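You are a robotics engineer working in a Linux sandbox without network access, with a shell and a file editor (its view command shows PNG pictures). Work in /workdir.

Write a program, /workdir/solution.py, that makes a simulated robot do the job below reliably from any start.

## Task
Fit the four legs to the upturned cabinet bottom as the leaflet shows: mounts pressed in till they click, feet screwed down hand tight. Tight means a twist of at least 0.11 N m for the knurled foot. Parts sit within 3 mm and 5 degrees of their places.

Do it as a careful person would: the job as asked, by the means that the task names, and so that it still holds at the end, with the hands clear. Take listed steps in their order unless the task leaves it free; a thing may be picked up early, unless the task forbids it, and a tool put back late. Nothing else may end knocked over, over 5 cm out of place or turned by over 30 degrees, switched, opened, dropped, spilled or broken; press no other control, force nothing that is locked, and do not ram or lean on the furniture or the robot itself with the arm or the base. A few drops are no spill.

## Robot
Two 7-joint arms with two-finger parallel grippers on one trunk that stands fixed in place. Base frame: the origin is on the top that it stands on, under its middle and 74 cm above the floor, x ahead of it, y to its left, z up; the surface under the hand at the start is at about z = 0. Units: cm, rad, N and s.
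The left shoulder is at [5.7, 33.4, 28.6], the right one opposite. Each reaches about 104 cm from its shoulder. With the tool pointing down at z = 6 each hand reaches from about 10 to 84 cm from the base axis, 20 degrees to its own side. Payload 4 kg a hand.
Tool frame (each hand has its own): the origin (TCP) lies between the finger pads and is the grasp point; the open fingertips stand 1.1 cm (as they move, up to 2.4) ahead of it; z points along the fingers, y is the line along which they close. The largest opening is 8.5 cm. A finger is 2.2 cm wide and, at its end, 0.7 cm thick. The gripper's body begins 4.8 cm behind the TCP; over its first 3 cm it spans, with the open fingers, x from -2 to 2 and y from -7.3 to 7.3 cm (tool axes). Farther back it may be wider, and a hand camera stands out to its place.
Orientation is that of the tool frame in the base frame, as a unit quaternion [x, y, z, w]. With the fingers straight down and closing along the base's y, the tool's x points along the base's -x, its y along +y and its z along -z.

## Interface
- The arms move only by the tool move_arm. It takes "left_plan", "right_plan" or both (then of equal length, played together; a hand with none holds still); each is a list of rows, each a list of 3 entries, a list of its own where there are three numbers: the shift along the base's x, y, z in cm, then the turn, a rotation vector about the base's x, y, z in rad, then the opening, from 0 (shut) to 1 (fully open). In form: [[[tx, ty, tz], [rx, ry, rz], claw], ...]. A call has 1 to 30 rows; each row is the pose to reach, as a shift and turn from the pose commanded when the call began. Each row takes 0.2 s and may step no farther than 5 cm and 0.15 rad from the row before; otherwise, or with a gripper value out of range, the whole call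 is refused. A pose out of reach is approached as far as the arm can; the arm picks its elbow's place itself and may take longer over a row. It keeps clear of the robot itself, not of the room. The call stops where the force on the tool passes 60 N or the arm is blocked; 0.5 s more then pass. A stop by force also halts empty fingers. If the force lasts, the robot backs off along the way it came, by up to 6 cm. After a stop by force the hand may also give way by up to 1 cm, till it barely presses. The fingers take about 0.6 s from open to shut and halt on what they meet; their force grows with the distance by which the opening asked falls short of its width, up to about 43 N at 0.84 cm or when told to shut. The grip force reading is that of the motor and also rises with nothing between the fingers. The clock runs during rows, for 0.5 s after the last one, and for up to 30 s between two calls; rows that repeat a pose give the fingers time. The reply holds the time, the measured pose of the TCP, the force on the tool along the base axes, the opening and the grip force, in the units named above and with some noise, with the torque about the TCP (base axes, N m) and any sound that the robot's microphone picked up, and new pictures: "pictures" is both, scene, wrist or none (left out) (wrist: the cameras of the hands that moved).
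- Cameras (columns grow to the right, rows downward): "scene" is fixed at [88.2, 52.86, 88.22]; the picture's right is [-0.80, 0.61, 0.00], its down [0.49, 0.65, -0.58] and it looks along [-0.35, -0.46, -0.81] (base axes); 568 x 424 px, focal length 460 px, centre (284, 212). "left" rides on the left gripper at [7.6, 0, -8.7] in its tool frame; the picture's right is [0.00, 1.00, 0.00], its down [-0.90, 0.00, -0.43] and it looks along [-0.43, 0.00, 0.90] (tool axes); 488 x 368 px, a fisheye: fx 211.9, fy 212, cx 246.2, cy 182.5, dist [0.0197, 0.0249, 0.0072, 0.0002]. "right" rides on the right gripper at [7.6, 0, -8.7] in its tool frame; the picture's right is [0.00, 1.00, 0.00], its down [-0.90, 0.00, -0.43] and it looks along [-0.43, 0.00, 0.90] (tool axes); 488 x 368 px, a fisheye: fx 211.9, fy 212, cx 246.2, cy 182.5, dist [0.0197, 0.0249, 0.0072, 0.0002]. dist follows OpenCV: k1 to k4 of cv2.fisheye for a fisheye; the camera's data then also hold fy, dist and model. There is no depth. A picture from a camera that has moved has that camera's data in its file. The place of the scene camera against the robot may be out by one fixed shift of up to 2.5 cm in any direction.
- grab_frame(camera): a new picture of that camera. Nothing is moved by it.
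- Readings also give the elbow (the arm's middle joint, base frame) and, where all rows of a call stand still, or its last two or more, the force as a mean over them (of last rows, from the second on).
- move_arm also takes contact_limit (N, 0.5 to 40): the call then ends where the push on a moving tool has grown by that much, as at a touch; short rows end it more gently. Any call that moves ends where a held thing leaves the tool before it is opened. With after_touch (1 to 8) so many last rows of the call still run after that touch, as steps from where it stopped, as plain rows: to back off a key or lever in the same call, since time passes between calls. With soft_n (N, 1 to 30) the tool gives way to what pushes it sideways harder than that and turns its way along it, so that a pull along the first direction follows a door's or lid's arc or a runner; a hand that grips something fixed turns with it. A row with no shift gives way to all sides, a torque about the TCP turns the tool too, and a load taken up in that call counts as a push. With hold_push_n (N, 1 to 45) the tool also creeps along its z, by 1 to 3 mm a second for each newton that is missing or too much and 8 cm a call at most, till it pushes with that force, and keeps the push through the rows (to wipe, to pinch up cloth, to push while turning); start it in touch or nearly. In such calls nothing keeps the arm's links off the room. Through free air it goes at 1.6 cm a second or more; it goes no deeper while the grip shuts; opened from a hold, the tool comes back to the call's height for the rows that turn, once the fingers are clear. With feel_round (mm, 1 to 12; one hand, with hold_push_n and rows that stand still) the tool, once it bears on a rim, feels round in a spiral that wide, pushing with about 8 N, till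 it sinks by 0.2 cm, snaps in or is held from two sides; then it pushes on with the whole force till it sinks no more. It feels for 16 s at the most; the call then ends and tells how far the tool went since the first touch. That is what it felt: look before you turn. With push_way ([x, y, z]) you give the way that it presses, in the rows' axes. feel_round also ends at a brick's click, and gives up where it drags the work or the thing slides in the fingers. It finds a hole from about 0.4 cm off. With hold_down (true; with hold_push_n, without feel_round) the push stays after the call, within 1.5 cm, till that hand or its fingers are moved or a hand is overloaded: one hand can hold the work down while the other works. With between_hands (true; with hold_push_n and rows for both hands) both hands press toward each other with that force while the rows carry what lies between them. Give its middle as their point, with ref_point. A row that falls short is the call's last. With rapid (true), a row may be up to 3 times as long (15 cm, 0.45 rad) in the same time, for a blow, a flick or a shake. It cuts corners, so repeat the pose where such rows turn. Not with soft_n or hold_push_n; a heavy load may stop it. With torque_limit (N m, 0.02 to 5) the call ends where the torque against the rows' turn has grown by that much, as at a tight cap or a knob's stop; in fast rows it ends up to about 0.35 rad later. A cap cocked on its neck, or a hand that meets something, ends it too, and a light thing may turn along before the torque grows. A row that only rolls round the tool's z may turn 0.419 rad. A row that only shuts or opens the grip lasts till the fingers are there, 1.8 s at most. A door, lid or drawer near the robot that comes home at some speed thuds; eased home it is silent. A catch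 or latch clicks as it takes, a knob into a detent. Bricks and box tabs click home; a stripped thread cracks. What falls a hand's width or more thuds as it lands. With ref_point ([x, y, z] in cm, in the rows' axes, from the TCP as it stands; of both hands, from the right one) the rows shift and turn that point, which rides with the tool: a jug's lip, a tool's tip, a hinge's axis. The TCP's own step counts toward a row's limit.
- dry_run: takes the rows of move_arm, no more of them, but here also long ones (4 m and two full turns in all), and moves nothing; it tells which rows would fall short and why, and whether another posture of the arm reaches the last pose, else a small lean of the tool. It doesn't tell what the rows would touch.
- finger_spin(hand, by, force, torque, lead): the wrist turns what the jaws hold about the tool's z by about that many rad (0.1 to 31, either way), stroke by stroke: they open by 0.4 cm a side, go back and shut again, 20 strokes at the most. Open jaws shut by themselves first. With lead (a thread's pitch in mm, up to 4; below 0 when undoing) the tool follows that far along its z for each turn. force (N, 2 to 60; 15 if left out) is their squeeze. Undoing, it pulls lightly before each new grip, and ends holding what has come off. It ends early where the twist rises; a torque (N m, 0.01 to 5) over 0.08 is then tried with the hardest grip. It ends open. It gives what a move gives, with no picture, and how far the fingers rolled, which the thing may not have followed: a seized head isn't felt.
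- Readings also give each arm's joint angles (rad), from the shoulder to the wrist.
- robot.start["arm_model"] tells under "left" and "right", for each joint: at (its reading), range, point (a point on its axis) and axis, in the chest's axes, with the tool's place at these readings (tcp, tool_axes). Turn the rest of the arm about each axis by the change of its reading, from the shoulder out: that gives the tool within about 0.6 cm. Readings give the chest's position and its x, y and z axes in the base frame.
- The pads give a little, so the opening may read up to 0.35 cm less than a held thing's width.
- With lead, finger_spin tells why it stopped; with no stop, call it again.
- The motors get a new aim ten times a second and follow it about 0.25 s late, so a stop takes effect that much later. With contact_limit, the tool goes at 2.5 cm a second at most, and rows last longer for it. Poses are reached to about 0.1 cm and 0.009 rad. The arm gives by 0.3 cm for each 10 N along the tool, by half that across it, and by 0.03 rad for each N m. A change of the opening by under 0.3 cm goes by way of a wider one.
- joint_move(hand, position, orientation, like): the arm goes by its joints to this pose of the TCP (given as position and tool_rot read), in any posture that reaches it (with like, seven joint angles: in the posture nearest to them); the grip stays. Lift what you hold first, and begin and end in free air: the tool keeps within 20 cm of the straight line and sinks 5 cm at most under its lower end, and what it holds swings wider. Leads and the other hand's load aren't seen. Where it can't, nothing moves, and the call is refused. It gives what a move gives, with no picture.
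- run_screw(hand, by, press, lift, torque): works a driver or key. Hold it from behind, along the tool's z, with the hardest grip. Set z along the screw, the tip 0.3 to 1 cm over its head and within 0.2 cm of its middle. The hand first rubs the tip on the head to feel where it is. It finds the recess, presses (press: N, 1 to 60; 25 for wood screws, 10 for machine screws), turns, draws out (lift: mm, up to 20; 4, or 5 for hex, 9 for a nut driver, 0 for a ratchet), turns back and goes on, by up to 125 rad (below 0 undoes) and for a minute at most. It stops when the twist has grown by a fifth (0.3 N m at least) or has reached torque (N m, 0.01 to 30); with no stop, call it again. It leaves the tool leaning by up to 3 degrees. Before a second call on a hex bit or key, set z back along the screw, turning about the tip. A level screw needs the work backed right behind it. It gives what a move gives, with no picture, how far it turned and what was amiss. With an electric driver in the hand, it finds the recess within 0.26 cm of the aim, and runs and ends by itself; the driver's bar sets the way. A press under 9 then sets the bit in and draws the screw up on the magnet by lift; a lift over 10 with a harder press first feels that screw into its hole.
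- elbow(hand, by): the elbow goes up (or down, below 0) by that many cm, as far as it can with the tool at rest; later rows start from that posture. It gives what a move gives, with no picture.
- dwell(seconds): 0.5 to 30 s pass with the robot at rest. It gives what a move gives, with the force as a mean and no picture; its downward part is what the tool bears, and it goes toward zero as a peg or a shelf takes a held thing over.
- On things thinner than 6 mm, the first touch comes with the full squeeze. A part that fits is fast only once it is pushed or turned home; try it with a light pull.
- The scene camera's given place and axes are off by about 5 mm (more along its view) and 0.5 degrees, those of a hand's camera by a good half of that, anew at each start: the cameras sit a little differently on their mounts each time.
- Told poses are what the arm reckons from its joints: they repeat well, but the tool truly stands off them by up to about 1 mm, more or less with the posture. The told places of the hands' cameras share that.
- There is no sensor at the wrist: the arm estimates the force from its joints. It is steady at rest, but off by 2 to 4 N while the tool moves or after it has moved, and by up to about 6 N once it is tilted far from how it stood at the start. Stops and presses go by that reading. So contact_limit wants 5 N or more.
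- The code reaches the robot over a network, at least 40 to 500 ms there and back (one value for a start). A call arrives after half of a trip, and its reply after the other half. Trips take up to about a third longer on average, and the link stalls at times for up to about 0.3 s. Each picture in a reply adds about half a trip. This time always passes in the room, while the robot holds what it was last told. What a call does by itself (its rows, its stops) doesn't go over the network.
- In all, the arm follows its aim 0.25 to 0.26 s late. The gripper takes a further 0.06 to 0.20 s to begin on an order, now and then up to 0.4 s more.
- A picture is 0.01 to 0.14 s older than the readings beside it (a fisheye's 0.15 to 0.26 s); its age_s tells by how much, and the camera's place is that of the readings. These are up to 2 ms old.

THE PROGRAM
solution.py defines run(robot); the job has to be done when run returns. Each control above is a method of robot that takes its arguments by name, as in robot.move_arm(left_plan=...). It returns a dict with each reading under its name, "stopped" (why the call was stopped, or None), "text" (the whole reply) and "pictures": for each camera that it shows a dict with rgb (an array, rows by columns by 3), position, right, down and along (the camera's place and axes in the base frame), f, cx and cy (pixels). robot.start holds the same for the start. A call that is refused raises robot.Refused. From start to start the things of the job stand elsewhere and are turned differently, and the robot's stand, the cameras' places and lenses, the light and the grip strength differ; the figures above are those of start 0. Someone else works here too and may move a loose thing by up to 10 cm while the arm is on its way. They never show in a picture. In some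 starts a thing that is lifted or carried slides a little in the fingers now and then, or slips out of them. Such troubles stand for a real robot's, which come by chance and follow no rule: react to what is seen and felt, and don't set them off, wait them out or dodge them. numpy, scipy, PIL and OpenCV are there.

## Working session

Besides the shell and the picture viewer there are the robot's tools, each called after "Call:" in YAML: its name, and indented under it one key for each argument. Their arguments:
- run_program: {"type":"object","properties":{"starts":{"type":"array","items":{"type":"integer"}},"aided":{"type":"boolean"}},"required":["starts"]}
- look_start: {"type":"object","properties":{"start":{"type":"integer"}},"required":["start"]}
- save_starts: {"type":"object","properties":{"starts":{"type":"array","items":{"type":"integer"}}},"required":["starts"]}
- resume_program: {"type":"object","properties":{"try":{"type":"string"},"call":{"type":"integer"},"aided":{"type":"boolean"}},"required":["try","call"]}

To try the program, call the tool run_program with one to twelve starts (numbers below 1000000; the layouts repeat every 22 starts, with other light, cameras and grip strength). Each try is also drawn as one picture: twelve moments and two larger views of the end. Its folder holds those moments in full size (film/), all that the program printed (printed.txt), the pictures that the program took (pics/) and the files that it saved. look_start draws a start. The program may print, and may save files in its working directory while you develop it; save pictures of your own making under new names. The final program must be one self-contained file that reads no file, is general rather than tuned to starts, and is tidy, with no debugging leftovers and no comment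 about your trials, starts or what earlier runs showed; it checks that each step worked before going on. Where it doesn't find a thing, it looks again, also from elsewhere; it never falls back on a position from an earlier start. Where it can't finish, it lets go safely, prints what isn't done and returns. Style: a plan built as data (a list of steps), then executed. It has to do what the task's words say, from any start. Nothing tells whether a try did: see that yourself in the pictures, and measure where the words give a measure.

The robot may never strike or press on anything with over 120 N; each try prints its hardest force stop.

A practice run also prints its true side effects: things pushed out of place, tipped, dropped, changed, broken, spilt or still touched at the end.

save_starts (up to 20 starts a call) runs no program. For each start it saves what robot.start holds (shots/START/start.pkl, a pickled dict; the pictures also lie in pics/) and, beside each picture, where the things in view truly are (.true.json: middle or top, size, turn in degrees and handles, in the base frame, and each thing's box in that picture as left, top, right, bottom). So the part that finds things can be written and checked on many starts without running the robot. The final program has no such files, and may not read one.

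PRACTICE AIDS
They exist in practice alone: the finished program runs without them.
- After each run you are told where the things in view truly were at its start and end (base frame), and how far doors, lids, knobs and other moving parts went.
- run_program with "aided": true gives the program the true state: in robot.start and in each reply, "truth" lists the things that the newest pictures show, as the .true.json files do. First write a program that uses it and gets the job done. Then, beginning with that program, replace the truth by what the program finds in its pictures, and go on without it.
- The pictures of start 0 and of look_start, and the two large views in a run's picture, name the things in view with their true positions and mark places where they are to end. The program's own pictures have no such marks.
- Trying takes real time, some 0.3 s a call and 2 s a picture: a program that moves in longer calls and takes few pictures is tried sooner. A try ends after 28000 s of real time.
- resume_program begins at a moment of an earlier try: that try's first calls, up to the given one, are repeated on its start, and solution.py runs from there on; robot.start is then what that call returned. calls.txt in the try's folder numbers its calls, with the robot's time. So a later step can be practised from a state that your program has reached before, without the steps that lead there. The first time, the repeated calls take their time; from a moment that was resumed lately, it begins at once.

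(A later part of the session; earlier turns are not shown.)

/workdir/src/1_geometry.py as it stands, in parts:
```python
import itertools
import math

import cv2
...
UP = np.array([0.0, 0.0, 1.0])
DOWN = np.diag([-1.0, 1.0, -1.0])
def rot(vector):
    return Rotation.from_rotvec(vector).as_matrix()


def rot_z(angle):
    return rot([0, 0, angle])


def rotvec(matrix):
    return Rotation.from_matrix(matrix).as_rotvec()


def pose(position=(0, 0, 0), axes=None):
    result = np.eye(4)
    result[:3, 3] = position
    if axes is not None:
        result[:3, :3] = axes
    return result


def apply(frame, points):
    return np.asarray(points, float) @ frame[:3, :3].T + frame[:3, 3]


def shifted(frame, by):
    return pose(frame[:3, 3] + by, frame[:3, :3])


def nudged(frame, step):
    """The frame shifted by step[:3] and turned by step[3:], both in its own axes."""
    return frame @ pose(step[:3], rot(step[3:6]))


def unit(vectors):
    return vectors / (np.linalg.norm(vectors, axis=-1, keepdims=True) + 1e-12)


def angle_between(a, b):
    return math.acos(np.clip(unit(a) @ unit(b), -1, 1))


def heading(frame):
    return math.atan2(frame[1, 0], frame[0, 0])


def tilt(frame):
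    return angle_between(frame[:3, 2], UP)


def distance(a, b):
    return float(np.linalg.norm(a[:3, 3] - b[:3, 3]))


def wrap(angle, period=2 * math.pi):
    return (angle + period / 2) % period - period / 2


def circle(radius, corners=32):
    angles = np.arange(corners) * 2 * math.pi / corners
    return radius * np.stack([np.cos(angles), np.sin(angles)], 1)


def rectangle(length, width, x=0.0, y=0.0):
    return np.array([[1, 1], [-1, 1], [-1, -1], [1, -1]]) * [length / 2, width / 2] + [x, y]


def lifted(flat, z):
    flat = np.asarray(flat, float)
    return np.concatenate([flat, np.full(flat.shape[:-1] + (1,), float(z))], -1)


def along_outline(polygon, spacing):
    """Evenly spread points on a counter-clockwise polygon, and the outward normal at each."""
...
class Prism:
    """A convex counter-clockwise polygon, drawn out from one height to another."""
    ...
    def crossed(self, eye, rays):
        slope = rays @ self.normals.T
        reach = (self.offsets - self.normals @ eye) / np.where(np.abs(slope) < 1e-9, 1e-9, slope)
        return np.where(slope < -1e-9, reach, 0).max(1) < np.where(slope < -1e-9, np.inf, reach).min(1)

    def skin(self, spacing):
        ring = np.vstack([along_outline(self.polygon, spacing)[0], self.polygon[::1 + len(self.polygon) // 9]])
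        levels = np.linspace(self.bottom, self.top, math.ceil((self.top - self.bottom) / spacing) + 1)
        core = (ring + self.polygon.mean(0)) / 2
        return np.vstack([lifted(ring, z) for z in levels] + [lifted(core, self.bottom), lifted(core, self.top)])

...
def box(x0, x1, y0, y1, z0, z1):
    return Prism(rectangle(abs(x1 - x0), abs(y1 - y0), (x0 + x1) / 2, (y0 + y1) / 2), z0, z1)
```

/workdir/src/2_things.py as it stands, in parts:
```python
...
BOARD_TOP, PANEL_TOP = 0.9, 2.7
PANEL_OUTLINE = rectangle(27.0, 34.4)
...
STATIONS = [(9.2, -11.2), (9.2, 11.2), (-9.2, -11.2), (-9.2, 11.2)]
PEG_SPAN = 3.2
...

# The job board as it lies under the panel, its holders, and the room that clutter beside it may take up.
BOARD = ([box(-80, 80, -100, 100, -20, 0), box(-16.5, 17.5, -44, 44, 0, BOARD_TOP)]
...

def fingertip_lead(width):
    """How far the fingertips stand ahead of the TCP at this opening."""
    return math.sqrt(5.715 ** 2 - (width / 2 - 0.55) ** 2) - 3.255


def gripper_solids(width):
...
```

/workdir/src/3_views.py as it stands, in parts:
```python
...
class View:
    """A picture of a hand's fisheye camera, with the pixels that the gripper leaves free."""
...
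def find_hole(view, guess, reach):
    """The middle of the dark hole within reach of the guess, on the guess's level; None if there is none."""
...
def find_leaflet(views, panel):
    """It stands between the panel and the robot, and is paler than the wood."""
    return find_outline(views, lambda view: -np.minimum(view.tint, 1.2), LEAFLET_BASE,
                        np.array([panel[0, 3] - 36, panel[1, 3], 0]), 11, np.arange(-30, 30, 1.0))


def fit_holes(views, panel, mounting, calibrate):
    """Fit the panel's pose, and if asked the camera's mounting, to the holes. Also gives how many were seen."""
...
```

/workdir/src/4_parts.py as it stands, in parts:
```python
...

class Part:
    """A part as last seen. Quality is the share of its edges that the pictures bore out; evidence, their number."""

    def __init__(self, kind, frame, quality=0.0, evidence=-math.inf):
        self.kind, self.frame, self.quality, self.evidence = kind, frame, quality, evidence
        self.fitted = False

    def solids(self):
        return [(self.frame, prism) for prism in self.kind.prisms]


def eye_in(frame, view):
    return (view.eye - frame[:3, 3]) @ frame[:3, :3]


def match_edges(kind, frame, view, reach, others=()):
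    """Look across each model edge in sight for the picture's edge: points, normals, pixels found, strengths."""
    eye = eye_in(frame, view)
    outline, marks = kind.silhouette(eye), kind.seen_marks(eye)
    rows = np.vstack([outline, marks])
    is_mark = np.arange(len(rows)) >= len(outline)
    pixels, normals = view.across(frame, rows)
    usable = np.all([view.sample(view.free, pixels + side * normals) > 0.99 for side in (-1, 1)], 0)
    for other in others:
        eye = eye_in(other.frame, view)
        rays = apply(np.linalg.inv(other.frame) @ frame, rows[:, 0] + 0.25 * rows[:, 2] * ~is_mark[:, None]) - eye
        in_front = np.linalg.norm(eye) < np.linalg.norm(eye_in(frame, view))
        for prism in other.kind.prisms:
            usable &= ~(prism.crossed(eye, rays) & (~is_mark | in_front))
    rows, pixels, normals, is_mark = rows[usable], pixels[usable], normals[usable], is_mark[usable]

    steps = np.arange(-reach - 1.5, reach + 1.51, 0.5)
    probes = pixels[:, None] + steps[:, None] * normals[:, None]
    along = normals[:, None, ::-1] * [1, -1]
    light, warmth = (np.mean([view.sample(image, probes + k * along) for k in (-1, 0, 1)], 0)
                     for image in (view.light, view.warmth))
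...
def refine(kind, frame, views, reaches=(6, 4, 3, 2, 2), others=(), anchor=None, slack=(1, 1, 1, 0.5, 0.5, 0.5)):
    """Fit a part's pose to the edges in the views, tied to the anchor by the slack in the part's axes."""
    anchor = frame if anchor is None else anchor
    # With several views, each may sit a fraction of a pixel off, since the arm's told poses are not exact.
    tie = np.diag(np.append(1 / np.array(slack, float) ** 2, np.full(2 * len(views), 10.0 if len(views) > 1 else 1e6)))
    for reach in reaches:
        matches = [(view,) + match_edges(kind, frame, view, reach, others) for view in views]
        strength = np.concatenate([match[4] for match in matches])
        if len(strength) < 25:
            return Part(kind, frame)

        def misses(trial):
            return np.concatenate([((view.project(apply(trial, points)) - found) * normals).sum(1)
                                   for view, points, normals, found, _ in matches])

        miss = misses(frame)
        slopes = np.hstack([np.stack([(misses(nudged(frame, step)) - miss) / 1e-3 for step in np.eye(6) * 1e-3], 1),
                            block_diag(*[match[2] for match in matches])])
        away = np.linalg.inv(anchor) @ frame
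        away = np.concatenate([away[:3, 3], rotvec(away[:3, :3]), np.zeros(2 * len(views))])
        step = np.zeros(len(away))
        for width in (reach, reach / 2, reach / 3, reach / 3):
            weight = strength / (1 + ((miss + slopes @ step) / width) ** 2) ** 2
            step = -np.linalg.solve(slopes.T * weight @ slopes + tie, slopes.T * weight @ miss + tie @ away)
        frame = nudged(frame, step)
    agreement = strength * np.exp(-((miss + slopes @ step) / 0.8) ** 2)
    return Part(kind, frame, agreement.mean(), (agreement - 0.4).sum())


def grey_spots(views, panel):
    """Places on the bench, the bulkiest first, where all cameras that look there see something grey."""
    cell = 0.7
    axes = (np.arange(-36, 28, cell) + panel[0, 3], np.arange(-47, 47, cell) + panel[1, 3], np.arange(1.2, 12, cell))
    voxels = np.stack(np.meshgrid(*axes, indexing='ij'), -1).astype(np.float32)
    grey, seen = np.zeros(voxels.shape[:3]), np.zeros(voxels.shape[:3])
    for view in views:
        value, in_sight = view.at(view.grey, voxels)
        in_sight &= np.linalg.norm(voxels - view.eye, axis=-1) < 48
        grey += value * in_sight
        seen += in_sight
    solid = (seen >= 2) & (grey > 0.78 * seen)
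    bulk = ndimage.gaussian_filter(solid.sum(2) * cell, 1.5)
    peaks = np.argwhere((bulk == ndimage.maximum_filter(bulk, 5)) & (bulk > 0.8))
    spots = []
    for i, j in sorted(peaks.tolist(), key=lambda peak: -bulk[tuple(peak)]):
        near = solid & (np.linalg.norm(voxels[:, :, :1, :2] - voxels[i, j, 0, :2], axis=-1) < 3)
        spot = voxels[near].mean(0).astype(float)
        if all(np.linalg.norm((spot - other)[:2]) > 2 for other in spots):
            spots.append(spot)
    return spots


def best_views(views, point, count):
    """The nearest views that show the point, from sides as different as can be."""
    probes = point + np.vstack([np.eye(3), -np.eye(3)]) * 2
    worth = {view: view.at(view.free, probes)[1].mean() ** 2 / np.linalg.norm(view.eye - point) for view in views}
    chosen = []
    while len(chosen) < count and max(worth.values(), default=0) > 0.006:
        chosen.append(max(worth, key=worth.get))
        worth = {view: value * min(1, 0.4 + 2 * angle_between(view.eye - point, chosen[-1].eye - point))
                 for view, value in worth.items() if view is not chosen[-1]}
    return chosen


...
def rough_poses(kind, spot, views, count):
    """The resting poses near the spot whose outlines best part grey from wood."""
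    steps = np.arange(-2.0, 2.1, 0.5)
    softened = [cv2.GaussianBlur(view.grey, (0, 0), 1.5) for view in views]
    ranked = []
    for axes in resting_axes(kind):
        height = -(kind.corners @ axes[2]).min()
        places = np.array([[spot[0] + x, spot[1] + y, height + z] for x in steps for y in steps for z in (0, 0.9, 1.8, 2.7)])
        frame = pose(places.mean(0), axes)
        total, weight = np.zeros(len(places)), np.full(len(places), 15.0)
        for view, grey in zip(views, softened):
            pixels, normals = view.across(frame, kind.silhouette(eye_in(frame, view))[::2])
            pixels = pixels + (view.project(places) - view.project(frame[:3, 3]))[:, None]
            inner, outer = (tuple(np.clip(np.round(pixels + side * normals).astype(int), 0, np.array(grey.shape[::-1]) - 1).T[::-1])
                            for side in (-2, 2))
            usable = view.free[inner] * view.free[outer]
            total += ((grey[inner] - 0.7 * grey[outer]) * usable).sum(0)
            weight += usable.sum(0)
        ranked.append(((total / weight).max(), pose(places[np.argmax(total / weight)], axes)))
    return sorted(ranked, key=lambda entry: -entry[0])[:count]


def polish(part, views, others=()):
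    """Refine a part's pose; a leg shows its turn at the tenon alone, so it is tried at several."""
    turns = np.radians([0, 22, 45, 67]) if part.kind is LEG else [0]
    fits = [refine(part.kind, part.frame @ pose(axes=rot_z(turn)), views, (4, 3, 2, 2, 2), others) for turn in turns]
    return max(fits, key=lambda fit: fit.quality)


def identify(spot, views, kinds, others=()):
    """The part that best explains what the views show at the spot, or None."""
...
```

View /workdir/v/a.png

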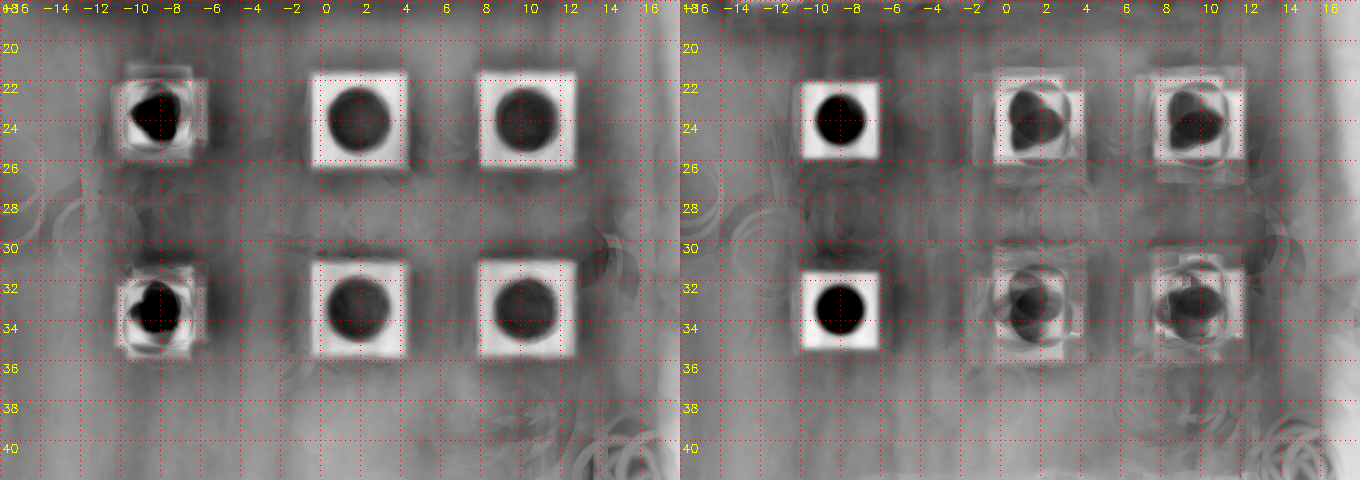

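```bash
cd /workdir && python - <<'EOF'
s=open('src/2_things.py').read()
a=s.index("# The job board"); b=s.index("def fingertip_lead")
s=s[:a]+'''# The job board round the panel's middle: bench, board and holders; and room kept for the tray beside it.
BOARD = ([box(-80, 80, -100, 100, -20, 0), box(-16.5, 17.5, -44, 44, 0, BOARD_TOP)]
         + [Prism(rectangle(3.8, 3.8, x, y), 0, 3.7) for x, y in ((-12.5, -34.5), (-12.5, -25), (-8, 24), (-8, 33.5))]
         + [Prism(rectangle(8.8, 2.4, x, y), 0, 2.3) for x in (-2.1, 9.7) for y in (-34.5, -25)]
         + [Prism(rectangle(4.8, 4.8, x, y), 0, 2.3) for x in (2, 10.3) for y in (24, 33.5)]
         + [box(-60, 6, -90, -47, 0, 5.2), box(-55, 3, -90, -49.5, 0, 11), box(-55, 3, -90, -52, 0, 15.5)])
LEAFLET = Prism([(10.5, 0), (-3.5, 27.5), (-10, 0)], -21.5, 21.5)
LEAFLET_AXES = pose(axes=rot([math.pi / 2, 0, 0]))


def mirrored(quarter):
    """The polygon whose first quadrant has these corners."""
    half = np.vstack([quarter, np.array(quarter)[::-1] * [-1, 1]])
    return np.vstack([half, -half])


@dataclass(eq=False)
class Kind:
    """A kind of part, in its own axes: z up as fitted, origin at its middle."""
    name: str
    prisms: list        # its solid
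    marks: list         # outlines on its top face, +1 if brighter outside and -1 if brighter inside
    darkness: float     # how far brightness helps colour in telling it from the wood
    symmetry: int       # how many turns about z leave it the same (0: all)
    rests: tuple        # the leans about x at which it comes to rest
    width: float        # between the pads
    holds: tuple        # heights on its axis at which the pads may take it, the best first
    seat: float         # height of its middle, when put in, above the middle of what takes it
    entry: float        # how deep it goes in

    def __post_init__(self):
        top = max(prism.top for prism in self.prisms)
        self.corners = np.vstack([prism.corners for prism in self.prisms])
        self.edges = np.vstack([prism.edges(0.3) for prism in self.prisms])
        self.skin = np.vstack([prism.skin(1.0) for prism in self.prisms])
        rows = []
        for polygon, sign in self.marks:
            points, normals = along_outline(polygon, 0.3)
            rows += [[point, np.cross(UP, normal), sign * normal] for point, normal in zip(lifted(points, top), lifted(normals, 0))]
        self.mark_edges = np.array(rows)

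    def silhouette(self, eye):
        """Rows of point, direction and outward normal on the outline as seen from the eye."""
        sight = self.edges[:, 0] - eye
        rim = (self.edges[:, 2] * sight).sum(1) * (self.edges[:, 3] * sight).sum(1) < 0
        edges, sight = self.edges[rim], sight[rim]
        outward = unit(np.cross(edges[:, 1], sight))
        outward *= np.sign((outward * (edges[:, 2] + edges[:, 3])).sum(1))[:, None]
        free = np.abs((unit(sight) * edges[:, 1]).sum(1)) < 0.95
        for prism in self.prisms:
            free &= ~prism.crossed(eye, sight + 0.02 * outward) & ~prism.crossed(eye, sight + 0.15 * outward)
        return np.stack([edges[:, 0], edges[:, 1], outward], 1)[free]

    def seen_marks(self, eye):
        return self.mark_edges[unit(eye - self.mark_edges[:, 0])[:, 2] > 0.3]

    def turns(self):
        count = self.symmetry or 12
        return [pose(axes=rot_z(2 * math.pi * k / count)) for k in range(count)]


MOUNT = Kind('mount',
             [Prism(circle(2.0), -0.3, 1.95), Prism(mirrored([(4.27, 0.74), (3.98, 1.22), (1.12, 2.48)]), -0.74, -0.3),
              Prism(circle(0.4, 8) + [PEG_SPAN, 0], -1.95, -0.74), Prism(circle(0.4, 8) - [PEG_SPAN, 0], -1.95, -0.74)],
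             marks=[(rectangle(2.35, 2.35), 1)], darkness=0.4, symmetry=2, rests=(0, 0.52, 1.79, math.pi),
             width=4.0, holds=(1.1, 1.35, 1.6), seat=0.75, entry=1.2)
LEG = Kind('leg', [Prism(circle(1.69), -1.95, 4.25), Prism(rectangle(2.2, 2.2), -4.22, -1.95)],
           marks=[(circle(1.22), 1)], darkness=0.0, symmetry=4, rests=(0, math.pi / 2, math.pi),
           width=3.4, holds=(2.0, 0.5, -1.0), seat=3.95, entry=2.25)
FOOT = Kind('foot', [Prism(circle(2.7), 0.78, 1.87), Prism(circle(2.1), 1.87, 2.0), Prism(circle(1.1, 16), -1.9, 0.78)],
            marks=[(circle(2.11), -1), (circle(1.59), 1)], darkness=0.4, symmetry=0, rests=(0, 1.05, math.pi),
            width=5.4, holds=(1.3, 1.7), seat=5.25, entry=1.0)
KINDS = (MOUNT, LEG, FOOT)
THREAD_PITCH, THREAD_LENGTH = 0.4, 1.6

FULL_OPENING = 8.5


'''+s[b:]
s+='''@functools.lru_cache(maxsize=None)
def hand_points(width):
    """Points all over the fingers, the gripper, its camera and the wrist, in the tool's axes."""
    bulky = [Prism(circle(4.4, 12), -14, -7.5), Prism(circle(5.2, 12), -36, -14), box(3, 10.5, -3, 3, -14.5, -7)]
    return np.vstack([solid.skin(0.9) for solid in gripper_solids(width)] + [solid.skin(1.8) for solid in bulky])


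@functools.lru_cache(maxsize=None)
def grips(kind):
    """The ways to hold a part: the tool's pose in the part's axes, its pitch off the part's axis, and a cost."""
    result = []
    fingers = hand_points(kind.width + 0.6)
    for pitch in np.radians([0, 8, 16, 24, 35, 45, 55, 65, 75, 85, 95, 110, 125, 140, 160]):
        for turn, sign in itertools.product(np.arange(24) * math.pi / 12, (1, -1) if pitch else (1,)):
            axes = rot_z(turn) @ DOWN @ rot([0, sign * pitch, 0])
            for rank, height in enumerate(kind.holds):
                grip = pose(height * UP - (fingertip_lead(kind.width) - 1.0) * axes[:, 2], axes)
                points = apply(grip, fingers)
                points = points[np.linalg.norm(points, axis=1) < 6]
                if min(prism.gap(points).min() for prism in kind.prisms) > 0.25:
                    across_plate = abs(math.cos(turn)) if kind is MOUNT else 0
                    result.append((grip, pitch, pitch + 0.2 * rank + 0.15 * across_plate))
    return result


'''
open('src/2_things.py','w').write(s)
s=open('src/1_geometry.py').read()
s=s.replace("import itertools\nimport math\n","import functools\nimport itertools\nimport math\nfrom dataclasses import dataclass\n")
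s=s.replace('''def wrap(''','''def matched(frame, like):
    """The frame turned about its own z so that its x lies as near as it can to that of the other."""
    x = like[:3, 0] @ frame[:3, :3]
    return frame @ pose(axes=rot_z(math.atan2(x[1], x[0])))


def wrap(''')
open('src/1_geometry.py','w').write(s)

s=open('src/4_parts.py').read()
a=s.index("class Part"); b=s.index("def eye_in")
s=s[:a]+'''@dataclass(eq=False)
class Part:
    kind: Kind
    frame: np.ndarray
    quality: float = 0.0            # the share of its edges that the pictures bore out
    evidence: float = -math.inf     # how many of them, less those that were missing
    views: tuple = ()

    def gap(self, points):
        local = apply(np.linalg.inv(self.frame), points)
        return np.min([prism.gap(local) for prism in self.kind.prisms], 0)


'''+s[b:]
s=s.replace('''        eye = eye_in(other.frame, view)
''','''        eye = eye_in(other.frame, view)
        if angle_between(other.frame[:3, 3] - view.eye, frame[:3, 3] - view.eye) > 0.7:
            continue
''')
s=s.replace("(agreement - 0.4).sum())","(agreement - 0.4).sum(), tuple(views))")
a=s.index("def grey_spots"); b=s.index("def best_views")
s=s[:a]+s[b:]
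s=s.replace("steps = np.arange(-2.0, 2.1, 0.5)","steps = np.arange(-3.0, 3.1, 0.6)")
s=s.replace('''def polish(part, views, others=()):''','''def polish(part, views, others=(), **tie):''').replace("(4, 3, 2, 2, 2), others) for turn","(4, 3, 2, 2, 2), others, **tie) for turn")
s+='''def find_parts(views, low, high, known):
    """The parts between two corners of the bench besides the known ones, and grey spots that are unexplained."""
    cell = 0.7
    axes = [np.arange(a, b, cell) for a, b in zip(low, high)] + [np.arange(1.2, 12, cell)]
    voxels = np.stack(np.meshgrid(*axes, indexing='ij'), -1)
    grey, seen = np.zeros(voxels.shape[:3]), np.zeros(voxels.shape[:3])
    for view in views:
        value, in_sight = view.at(view.grey, voxels)
        in_sight &= np.linalg.norm(voxels - view.eye, axis=-1) < 48
        grey += value * in_sight
        seen += in_sight
    solid = (seen >= 2) & (grey > 0.75 * seen)
    for part in known:
        solid[solid] = part.gap(voxels[solid]) > 1.2
    parts, spots = [], []
    for _ in range(36):
        bulk = ndimage.gaussian_filter(solid.sum(2) * cell, 1.5)
        if bulk.max() < 0.7:
            break
        apart = np.linalg.norm(voxels[..., :2] - voxels[:, :, 0, :2].reshape(-1, 2)[bulk.argmax()], axis=-1)
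        spot = voxels[solid & (apart < 3)].mean(0)
        part = identify(spot, views, KINDS, known + parts)
        solid &= apart > 2
        if part and part.quality > 0.45 and all(distance(part.frame, other.frame) > 2.5 for other in known + parts):
            parts.append(part)
            solid[solid] = part.gap(voxels[solid]) > 1.2
        else:
            spots.append(spot)
    return parts, spots


'''
open('src/4_parts.py','w').write(s)
EOF
cat > src/5_hand.py <<'EOF'
# ---------------------------------------------------------------- the hands

class Trouble(Exception):
    """Something went wrong that another look and another go may mend."""


class Hand:
    MIDDLE_TURN, TURN_RANGE = 2.55, 2.7     # the wrist's roll about the vertical, from straight ahead to its own side

    def __init__(self, robot, name, side):
        self.robot, self.name, self.side = robot, name, side
        model = robot.start['arm_model'][name]
        chain = np.array([model['point'][k] for k in (1, 3, 5)] + [model['tcp']])
        self.shoulder = chain[0] + robot.start['chest position']
        self.upper_arm, self.forearm, self.hand_length = np.linalg.norm(np.diff(chain, axis=0), axis=1)
        self.mounting = np.zeros(6)     # the camera's true place against its told one
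        self.claw = 1.0
        self.load = None                # the held part, in the tool's axes
        self.heard = ''
        self.read(robot.start)

    def read(self, reply):
        self.reply = reply
        self.tool = pose(reply[self.name + '_position'], Rotation.from_quat(reply[self.name + '_tool_rot']).as_matrix())
        self.width = reply[self.name + '_opening']
        self.roll = reply[self.name + '_joint angles'][6]
        self.heard += ' '.join(line for line in reply['text'].split('\n') if 'heard' in line)
        return reply

    def split(self, frame, near=None):
        """An orientation as a lean from straight down and a turn about the vertical."""
        near = self.side * self.MIDDLE_TURN if near is None else near
        lean = unit(np.cross(-UP, frame[:3, 2])) * angle_between(-UP, frame[:3, 2])
        return lean, near + wrap(heading(rot(-lean) @ frame[:3, :3] @ DOWN) - near)

    def off_middle(self, frame):
        return abs(self.split(frame)[1] - self.side * self.MIDDLE_TURN)

    def elbow(self, tool):
        """Roughly where the elbow is with the tool at this pose; None if the arm can't get there."""
        wrist = apply(tool, -self.hand_length * UP)
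        span = np.linalg.norm(wrist - self.shoulder)
        if not 26 < span < self.upper_arm + self.forearm - 1.2:
            return None
        way = (wrist - self.shoulder) / span
        along = (span ** 2 + self.upper_arm ** 2 - self.forearm ** 2) / (2 * span)
        elbow = self.shoulder + along * way + math.sqrt(self.upper_arm ** 2 - along ** 2) * unit(UP - way[2] * way)
        return elbow if angle_between(wrist - elbow, tool[:3, 2]) < 2.02 else None

    def path(self, stops, step=4.0, swing=0.13):
        """Poses in small steps from the first stop through the others, with the wrist kept off its end."""
        poses = []
        lean, turn = self.split(stops[0], self.side * (self.MIDDLE_TURN - self.roll) if stops[0] is self.tool else None)
        for start, goal in zip(stops, stops[1:]):
            new_lean, new_turn = self.split(goal, turn)
            if abs(new_turn - turn) > 0.3:
                new_turn = self.split(goal)[1]
            count = max(1, math.ceil(max(distance(start, goal) / step,
                                         (np.linalg.norm(new_lean - lean) + abs(new_turn - turn)) / swing)))
            for t in np.arange(1, count + 1) / count:
                poses.append(pose((1 - t) * start[:3, 3] + t * goal[:3, 3],
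                                  rot((1 - t) * lean + t * new_lean) @ rot_z((1 - t) * turn + t * new_turn) @ DOWN))
            poses.append(goal)
            lean, turn = new_lean, new_turn
        return poses

    def rows(self, poses):
        return {self.name + '_plan': [[(frame[:3, 3] - self.tool[:3, 3]).tolist(),
                                       rotvec(frame[:3, :3] @ self.tool[:3, :3].T).tolist(), self.claw] for frame in poses]}

    def can_go(self, stops):
        try:
            return 'fall short' not in self.robot.dry_run(**self.rows(self.path([self.tool] + stops, 30, 0.9)))['text']
        except self.robot.Refused:
            return False

    def play(self, poses, **options):
        """Run through the poses in one call, and tell why it stopped early, if it did."""
        stopped = self.read(self.robot.move_arm(**self.rows(poses), **options))['stopped']
        if self.load and self.claw == 0 and self.width < self.load.kind.width - 1.0:
            name, self.load = self.load.kind.name, None
            raise Trouble(f'the {name} slipped out of the {self.name} hand')
        return stopped

    def move(self, *stops, step=4.0):
        """Go through the stops in free air."""
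        poses = self.path([self.tool, *stops], step)
        for first in range(0, len(poses), 30):
            stopped = self.play(poses[first:first + 30])
            if stopped:
                raise Trouble(f'the {self.name} arm was stopped: {stopped}')
        if distance(self.tool, stops[-1]) > 1.0:
            raise Trouble(f'the {self.name} arm fell short')

    def settle(self, goal):
        """Take up the last millimetre to the goal."""
        for _ in range(3):
            self.move(goal)
            if distance(self.tool, goal) < 0.04 and np.linalg.norm(rotvec(self.tool[:3, :3] @ goal[:3, :3].T)) < 0.005:
                break

    def feel(self, goal, force, step=0.5):
        """Go slowly toward the goal, and tell whether something was touched on the way."""
        step = max(step, distance(self.tool, goal) / 28)
        return bool(self.play(self.path([self.tool, goal], step), contact_limit=force))

    def set_fingers(self, width):
        self.claw = min(1.0, width / FULL_OPENING)
        self.play([self.tool] * 3)

    def look(self):
        self.play([self.tool], pictures='wrist')
        return View(self.reply['pictures'][self.name], self.tool, round(self.width, 1), self.mounting)


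EOF
cat > src/6_bench.py <<'EOF'
# ---------------------------------------------------------------- the bench as it is known, and ways across it

CRUISE = 11.0           # the least height for anything that crosses the bench, so that it passes over a standing leg
STAND_OFF = 5.0         # how far behind the grip the hand has a last look
FINGER_ROOM = 2.4       # how much wider than a part the fingers open
MAX_PITCH = 0.45        # a part that is held farther off its axis is stood up and taken anew
STAND_SPOTS = [(0, 0), (7, 0), (0, -8), (0, 8), (-5, 0)]


class Bench:
    def __init__(self):
        self.panel = pose([52, 0, PANEL_TOP])
        self.board = None
        self.leaflet = None
        self.loose = []
        self.spots = []     # grey places that no part explains
        self.fitted = {}    # (kind, station) to the part's pose in the panel's axes

    def station(self, number):
        return self.panel @ pose(lifted(STATIONS[number], 0), rot_z(math.pi / 2))

    def fitted_part(self, kind, number):
        return Part(kind, self.panel @ self.fitted[kind, number])

    def parts(self, without=()):
        return ([part for part in self.loose if part not in without]
                + [self.fitted_part(*key) for key in self.fitted if key not in without])

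    def solids(self, without=()):
        solids = [(self.panel, Prism(PANEL_OUTLINE, -1.8, 0))]
        if self.board is not None:
            solids += [(self.board, prism) for prism in BOARD]
        if self.leaflet is not None:
            solids.append((self.leaflet @ LEAFLET_AXES, LEAFLET))
        solids += [(part.frame, prism) for part in self.parts(without) for prism in part.kind.prisms[:3]]
        return [(np.linalg.inv(frame), prism, apply(frame, prism.corners)) for frame, prism in solids]

    def stands(self, kind, leans):
        """Poses in which a part can be left on the middle of the panel, each with its lean."""
        for (x, y), lean, yaw in itertools.product(STAND_SPOTS, leans, np.arange(12) * math.pi / 6):
            axes = rot_z(yaw) @ rot([lean, 0, 0])
            yield self.panel @ pose([x, y, -(kind.corners @ axes[2]).min()], axes), abs(lean)


def room(solids, points):
    """The least gap between the points and the solids, as far as it is under 2 cm."""
    least = 2.0
    low, high = points.min(0), points.max(0)
    for inverse, prism, corners in solids:
        near, far = corners.min(0) - 2, corners.max(0) + 2
        if (near < high).all() and (far > low).all():
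            close = points[((points > near) & (points < far)).all(1)]
            least = min(least, prism.gap(apply(inverse, close)).min(initial=2.0))
    return least


def body_points(width, load=None):
    points = hand_points(round(width, 1))
    return np.vstack([points, apply(load.frame, load.kind.skin)]) if load else points


def arm_room(hand, solids, tools, body):
    """The least gap round hand, load and forearm at these poses; below 0 if one of them is out of reach."""
    least = 2.0
    for tool in tools:
        elbow = hand.elbow(tool)
        if elbow is None:
            return -9.0
        forearm = np.linspace(apply(tool, -hand.hand_length * UP), elbow, 12)
        forearm = (forearm[:, None] + 6 * np.vstack([np.eye(3), -np.eye(3)])).reshape(-1, 3)
        least = min(least, room(solids, apply(tool, body)), room(solids, forearm))
        if least < 0:
            break
    return least


def find_route(hand, bench, solids, start, goal, body):
    """Stops that lead up, across and down to the goal, clear of everything; None if there are none."""
    def raised(frame, z, x=None):
        return pose([frame[0, 3] if x is None else x, frame[1, 3], z], frame[:3, :3])

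    lowest = max(start[2, 3], goal[2, 3])
    if np.linalg.norm((goal - start)[:2, 3]) > 12:
        lowest = max(lowest, CRUISE - min((body @ frame[2, :3]).min() for frame in (start, goal)))
    middle = bench.panel[0, 3]
    for z in lowest + np.array([0, 3, 6, 10, 15]):
        if arm_room(hand, solids, hand.path([raised(goal, z), goal], 2.5), body) < 0.15:
            return None
        for via in ([], [start], [goal], [start, goal]):
            stops = [raised(start, z)] + [raised(frame, z, middle) for frame in via] + [raised(goal, z)]
            if arm_room(hand, solids, hand.path(stops, 3.0, 0.25)[1:-2], body) > 1.5:
                return [stop for stop in stops if min(distance(stop, start), distance(stop, goal)) > 0.01] + [goal]
    return None


def placings(hand, solids, homes, load):
    """Of the homes (pose and cost) for the load, those that the hand can serve, the cheapest first."""
    options = []
    for home, cost in homes:
        tool = home @ np.linalg.inv(load.frame)
        lean = angle_between(tool[:3, 2], -UP)
        if lean < 1.6 and hand.off_middle(tool) < hand.TURN_RANGE and hand.elbow(tool) is not None:
            options.append((cost + 0.3 * lean + 0.05 * hand.off_middle(tool) ** 2, home, tool))
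    width = load.kind.width
    for _, home, tool in sorted(options, key=lambda option: option[0]):
        leaving = [tool, nudged(tool, [0, 0, -STAND_OFF, 0, 0, 0])]
        if (arm_room(hand, solids, [tool], body_points(width)) > 0.4
                and arm_room(hand, solids, leaving, body_points(width + FINGER_ROOM)) > 0.4
                and arm_room(hand, solids, [shifted(tool, z * UP) for z in (1, 4, 8)], body_points(width, load)) > 0.4):
            yield home, tool


def grip_options(hand, solids, part):
    """The grips on a loose part that leave room all round: cost, grip and pitch, the cheapest first."""
    options = []
    opened, shut = body_points(part.kind.width + FINGER_ROOM), body_points(part.kind.width)
    for grip, pitch, cost in grips(part.kind):
        tool = part.frame @ grip
        lean = angle_between(tool[:3, 2], -UP)
        if lean < 1.15 and abs(tool[2, 1]) < 0.65 and hand.off_middle(tool) < hand.TURN_RANGE:
            cost += 0.3 * lean + 0.3 * abs(tool[2, 1]) + 0.015 * hand.off_middle(tool) ** 2 + 0.5 * (pitch > MAX_PITCH)
            options.append((cost, grip, pitch, tool))
    ready = []
    for cost, grip, pitch, tool in sorted(options, key=lambda option: option[0]):
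        while ready and ready[0][0] <= cost:
            yield ready.pop(0)
        gap = arm_room(hand, solids, [tool] + [nudged(tool, [0, 0, -back, 0, 0, 0]) for back in (2.5, STAND_OFF)], opened)
        if gap > 0.2:
            gap = min(gap, arm_room(hand, solids, [shifted(tool, z * UP) for z in (0, 3, 7, 11)], shut))
        if gap > 0.2:
            ready = sorted(ready + [(cost + 0.4 * max(0, 1.2 - gap) ** 2, grip, pitch)], key=lambda option: option[0])
    yield from ready


EOF
cat > src/7_job.py <<'EOF'
# ---------------------------------------------------------------- the job

# Poses of the tool to look from, as: ahead of the panel's middle, to the hand's own side, height, turn, lean about y.
PANEL_LOOKS = [(0, 0, 22, 0, 0), (3, 0, 16, 0, -0.25), (0, 4, 18, 1.5, 0), (-2, 2, 20, 3.0, 0)]
SURVEY_LOOKS = [(6, 4, 22, 3.0, -0.1), (7, 22, 22, 3.0, 0), (7, 38, 22, 3.0, 0), (-6, 36, 24, 1.6, 0),
                (-10, 42, 24, 0, 0.2), (-10, 24, 24, 0, 0.2), (7, 18, 23, 0, 0), (7, 38, 23, 0, 0)]
BELOW = {LEG: MOUNT, FOOT: LEG}


class Job:
    def __init__(self, robot):
        self.robot = robot
        self.hands = [Hand(robot, 'right', -1), Hand(robot, 'left', 1)]
        self.bench = Bench()

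    # ------------------------------------------------------------ getting about

    def park(self, hand):
        goal = pose([46, self.bench.panel[1, 3] + 47 * hand.side, 29], rot_z(hand.split(hand.tool)[1]) @ DOWN)
        if distance(hand.tool, goal) > 8:
            self.go(hand, goal)

    def take_turn(self, hand):
        for other in self.hands:
            if other is not hand:
                self.park(other)

    def route(self, hand, goal, width=None):
        body = body_points(width or hand.width, hand.load)
        stops = find_route(hand, self.bench, self.bench.solids(), hand.tool, goal, body)
        return stops if stops and hand.can_go(stops) else None

    def go(self, hand, goal):
        stops = self.route(hand, goal)
        if not stops:
            raise Trouble(f'the {hand.name} hand has no clear way')
        hand.move(*stops)

    def look_from(self, hand, tools):
        """Views from those of the poses that the hand can get to."""
        self.take_turn(hand)
        views = []
        for tool in tools:
            stops = self.route(hand, tool, FULL_OPENING)
            if stops:
                hand.claw = 1.0
                hand.move(*stops)
                views.append(hand.look())
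        return views

    def round_panel(self, hand, looks):
        x, y = self.bench.panel[:2, 3]
        return self.look_from(hand, [pose([x + ahead, y + aside * hand.side, z], rot([0, lean, 0]) @ rot_z(turn * hand.side) @ DOWN)
                                     for ahead, aside, z, turn, lean in looks])

    def hand_for(self, point):
        return self.hands[int(point[1] > self.bench.panel[1, 3])]

    # ------------------------------------------------------------ looking

    def find_panel(self):
        for hand, looks in itertools.product(self.hands, ([(0, 0, 25, 0, 0)], [(0, 14, 28, 0, 0), (0, -10, 28, 0, 0)])):
            panel, quality = find_panel(self.round_panel(hand, looks))
            if quality > 0.5:
                if self.bench.board is None or distance(panel, self.bench.panel) > 1 or abs(heading(panel) - heading(self.bench.panel)) > 0.04:
                    self.bench.panel = panel
                return
        raise Trouble('the panel is not to be seen')

    def get_bearings(self):
        """Find the panel, set both cameras right by its holes, and find the leaflet and the parts."""
        self.find_panel()
        views = []
        for hand in self.hands:
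            own = self.round_panel(hand, PANEL_LOOKS + SURVEY_LOOKS)
            panel, hand.mounting, holes = fit_holes(own, self.bench.panel, hand.mounting, True)
            if holes < 20:
                raise Trouble('too few holes are to be seen in the panel')
            self.bench.panel = pose(panel[:3, 3], rot_z(heading(panel)))
            views += own
        self.bench.board = shifted(self.bench.panel, -PANEL_TOP * UP)
        self.take_stock(views)

    def survey(self):
        self.find_panel()
        self.take_stock([view for hand in self.hands for view in self.round_panel(hand, SURVEY_LOOKS)])

    def take_stock(self, views):
        bench = self.bench
        bench.leaflet = find_leaflet(views, bench.board)[0]
        bench.loose = []
        middle = bench.board[:2, 3]
        parts, bench.spots = find_parts(views, middle - [36, 46], middle + [26, 48], bench.parts())
        for kind in KINDS:
            spare = len(STATIONS) - sum(key[0] is kind for key in bench.fitted)
            bench.loose += sorted((part for part in parts if part.kind is kind), key=lambda part: -part.quality)[:spare]

    def look_closer(self, spot):
        """Look at a place from several sides, and take what stands there into stock."""
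        hand = self.hand_for(spot)
        x = min(max(spot[0], self.bench.board[0, 3] - 12), self.bench.board[0, 3] + 10)
        views = self.look_from(hand, [pose([x + ahead, spot[1] + aside * hand.side, 18], rot_z(turn * hand.side) @ DOWN)
                                      for ahead, aside, turn in ((3, 6, 0.3), (0, -3, 1.6), (-2, 5, 3.0), (2, 2, 4.4))])
        parts = find_parts(views, spot[:2] - 7, spot[:2] + 7, self.bench.parts())[0]
        self.bench.loose += parts
        return parts

    def choose(self, kind, number):
        """The loose part of this kind to fit next, looked for again if none is known."""
        for search in range(3):
            while True:
                parts = [part for part in self.bench.loose if part.kind is kind]
                if parts:
                    return min(parts, key=lambda part: distance(part.frame, self.bench.station(number)))
                if not self.bench.spots or not search:
                    break
                self.look_closer(self.bench.spots.pop(0))
            if search < 2:
                self.survey()
        raise Trouble(f'no loose {kind.name} is to be found')

    def measure_load(self, hand, view, thorough=False):
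        """Bring the held part's pose in the hand up to date, and tell how far it had moved."""
        kind, before = hand.load.kind, view.tool @ hand.load.frame
        others = self.bench.parts()
        fit = refine(kind, before, [view], others=others, slack=(0.3, 0.3, 0.3, 0.1, 0.1, 0.3))
        if fit.quality < 0.6:
            starts = [view.tool @ pose([x, 0, z], rot([0, swing, 0])) @ hand.load.frame
                      for x in (-0.7, 0, 0.7) for z in (-0.5, 0.5, 1.5) for swing in (-0.3, 0, 0.3)]
            fit = max([fit] + [refine(kind, start, [view], others=others) for start in starts], key=lambda part: part.evidence)
        if thorough:
            fit = polish(fit, [view], others, slack=(0.3, 0.3, 0.3, 0.1, 0.1, 0.3))
        if fit.quality < 0.45:
            raise Trouble(f'the {kind.name} does not sit well in the hand')
        hand.load.frame = np.linalg.inv(view.tool) @ fit.frame
        return distance(fit.frame, before)

    # ------------------------------------------------------------ taking and leaving parts

    def seats(self, kind, number, base=None):
        """The poses in which a part is home at a station, given the pose of what takes it."""
        if base is None:
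            base = self.bench.station(number) if kind is MOUNT else self.bench.fitted_part(BELOW[kind], number).frame
        return [(base @ pose(kind.seat * UP) @ turn, 0) for turn in kind.turns()]

    def stands(self, kind, below):
        """Poses to leave a part in that lean less than the given angle."""
        leans = [sign * lean for lean in kind.rests + ((0.75,) if kind is MOUNT else ()) for sign in (1, -1)
                 if lean < below and (lean or sign > 0)]
        return list(self.bench.stands(kind, leans))

    def pick(self, hand, part, number):
        """Take up a part, and tell whether it is held so that it can go straight to its station."""
        kind, bench = part.kind, self.bench
        around, opened = bench.solids([part]), kind.width + FINGER_ROOM
        stands, seats = self.stands(kind, max(0.1, tilt(part.frame) - 0.4)), self.seats(kind, number)
        at_station = bench.solids([part, (BELOW.get(kind), number)])
        for _, grip, pitch in grip_options(hand, around, part):
            load = Part(kind, np.linalg.inv(grip))
            direct = pitch < MAX_PITCH and any(placings(hand, at_station, [(shifted(seat, kind.entry * UP), 0) for seat, _ in seats], load))
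            if not direct and not any(placings(hand, around, stands, load)):
                continue
            tool = part.frame @ grip
            stops = find_route(hand, bench, bench.solids(), hand.tool, nudged(tool, [0, 0, -STAND_OFF, 0, 0, 0]), body_points(opened))
            if stops and hand.can_go(stops + [tool, shifted(tool, 11 * UP)]):
                break
        else:
            raise Trouble(f'there is no way to take hold of a {kind.name}')

        hand.claw = opened / FULL_OPENING
        hand.move(*stops)
        view, others = hand.look(), bench.parts([part])
        there = refine(kind, part.frame, [view], others=others, slack=(0.1, 0.1, 0.1, 0.05, 0.05, 0.3))
        if there.quality < 0.45 or distance(there.frame, part.frame) > 0.7:
            raise Trouble(f'the {kind.name} is no longer where it was')
        seen = polish(there, [view] + list(part.views[:3]), others)
        tool = matched(seen.frame, part.frame) @ grip
        hand.move(nudged(tool, [0, 0, -STAND_OFF, 0, 0, 0]))
        if hand.feel(tool, 10) and distance(hand.tool, tool) > 0.3:
            raise Trouble(f'the fingers met something on the way to the {kind.name}')
        hand.set_fingers(0)
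        if abs(hand.width - kind.width) > 0.45:
            raise Trouble(f'the fingers missed the {kind.name}')
        bench.loose.remove(part)
        hand.load = Part(kind, np.linalg.inv(tool) @ seen.frame)
        hand.move(shifted(hand.tool, 4 * UP), step=1.0)
        return direct

    def let_go(self, hand):
        hand.load = None
        hand.set_fingers(hand.width + FINGER_ROOM)
        hand.move(nudged(hand.tool, [0, 0, -STAND_OFF, 0, 0, 0]), step=1.5)

    def stand_up(self, hand, below=math.pi):
        """Leave the held part on the middle of the panel, as upright as the hand can, and look at it anew."""
        load = hand.load
        for home, tool in placings(hand, self.bench.solids(), self.stands(load.kind, below), load):
            stops = self.route(hand, shifted(tool, 4 * UP))
            if stops and hand.can_go(stops + [tool, nudged(tool, [0, 0, -STAND_OFF, 0, 0, 0])]):
                break
        else:
            raise Trouble(f'there is no room to put the {load.kind.name} down')
        hand.move(*stops)
        self.measure_load(hand, hand.look())
        tool = matched(home, hand.tool @ load.frame) if load.kind is not MOUNT and tilt(home) < 0.1 else home
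        tool = tool @ np.linalg.inv(load.frame)
        hand.move(shifted(tool, 1.2 * UP))
        hand.feel(shifted(tool, -0.15 * UP), 7, 0.15)
        self.let_go(hand)
        hand.move(shifted(hand.tool, 4 * UP))
        self.look_closer(home[:3, 3])

    def measure_base(self, kind, number, views):
        """The pose of what takes the part at a station: the pair of holes, the mount or the leg."""
        if kind is MOUNT:
            station = self.bench.station(number)
            for view in views:
                holes = [find_hole(view, apply(station, [side * PEG_SPAN, 0, 0]), 1.3) for side in (-1, 1)]
                if all(hole is not None for hole in holes) and abs(np.linalg.norm(holes[1] - holes[0]) - 2 * PEG_SPAN) < 0.2:
                    span = holes[1] - holes[0]
                    return pose((holes[0] + holes[1]) / 2, rot_z(math.atan2(span[1], span[0])))
            raise Trouble('the holes are not where they were')
        base = self.bench.fitted_part(BELOW[kind], number)
        others = self.bench.parts([(base.kind, number)])
        fit = refine(base.kind, base.frame, views, (9, 6, 4, 3, 2, 2), others, slack=(1, 1, 0.02, 0.003, 0.003, 0.1 if kind is LEG else 0.003))
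        if fit.quality < 0.5:
            raise Trouble(f'the {base.kind.name} is not where it was')
        return fit.frame

    def insert(self, hand, number):
        """Put the held part in at a station."""
        kind, bench = hand.load.kind, self.bench
        solids = bench.solids([(BELOW.get(kind), number)])
        for poised, tool in placings(hand, solids, [(shifted(seat, kind.entry * UP), 0) for seat, _ in self.seats(kind, number)], hand.load):
            back = -6.5 * unit(tool[:3, 0] * [1, 1, 0])
            overhead = shifted(tool, back + 3 * UP)
            middle = shifted(overhead, bench.panel[:3, 3] * [1, 1, 0] - (overhead @ hand.load.frame)[:3, 3] * [1, 1, 0] - back / 2)
            middle[2, 3] = max(middle[2, 3], CRUISE + 4)
            stops = self.route(hand, middle)
            onward = stops and find_route(hand, bench, bench.solids(), middle, overhead, body_points(kind.width, hand.load))
            if onward and hand.can_go(stops + onward + [tool, shifted(tool, -kind.entry * UP)]):
                break
        else:
            raise Trouble(f'there is no way to bring the {kind.name} to its station')
        hand.move(*stops)
        self.measure_load(hand, hand.look(), thorough=True)
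        hand.move(*onward)
        for attempt in range(3):
            view = hand.look()
            self.measure_load(hand, view)
            base = self.measure_base(kind, number, [view])
            if kind is FOOT:
                seat = matched(self.seats(kind, number, base)[0][0], hand.tool @ hand.load.frame)
            else:
                seat = max((seat for seat, _ in self.seats(kind, number, base)), key=lambda seat: seat[:3, 0] @ (hand.tool @ hand.load.frame)[:3, 0])
            tool = seat @ np.linalg.inv(hand.load.frame)
            hand.move(shifted(tool, (kind.entry + 2.5) * UP))
            hand.settle(shifted(tool, (kind.entry + 0.5) * UP))
            hand.heard = ''
            if self.press_in(hand, seat, attempt):
                self.let_go(hand)
                return seat
            hand.move(shifted(tool, (kind.entry + 3) * UP), overhead, step=1.5)
        raise Trouble(f'the {kind.name} does not go in')

    def press_in(self, hand, seat, attempt):
        """Lower the held part into its seat, and tell whether it is home."""
        def proud():
            return (hand.tool @ hand.load.frame)[2, 3] - seat[2, 3]

        kind = hand.load.kind
        hand.feel(shifted(hand.tool, -(proud() + 0.6) * UP), 8, 0.25)
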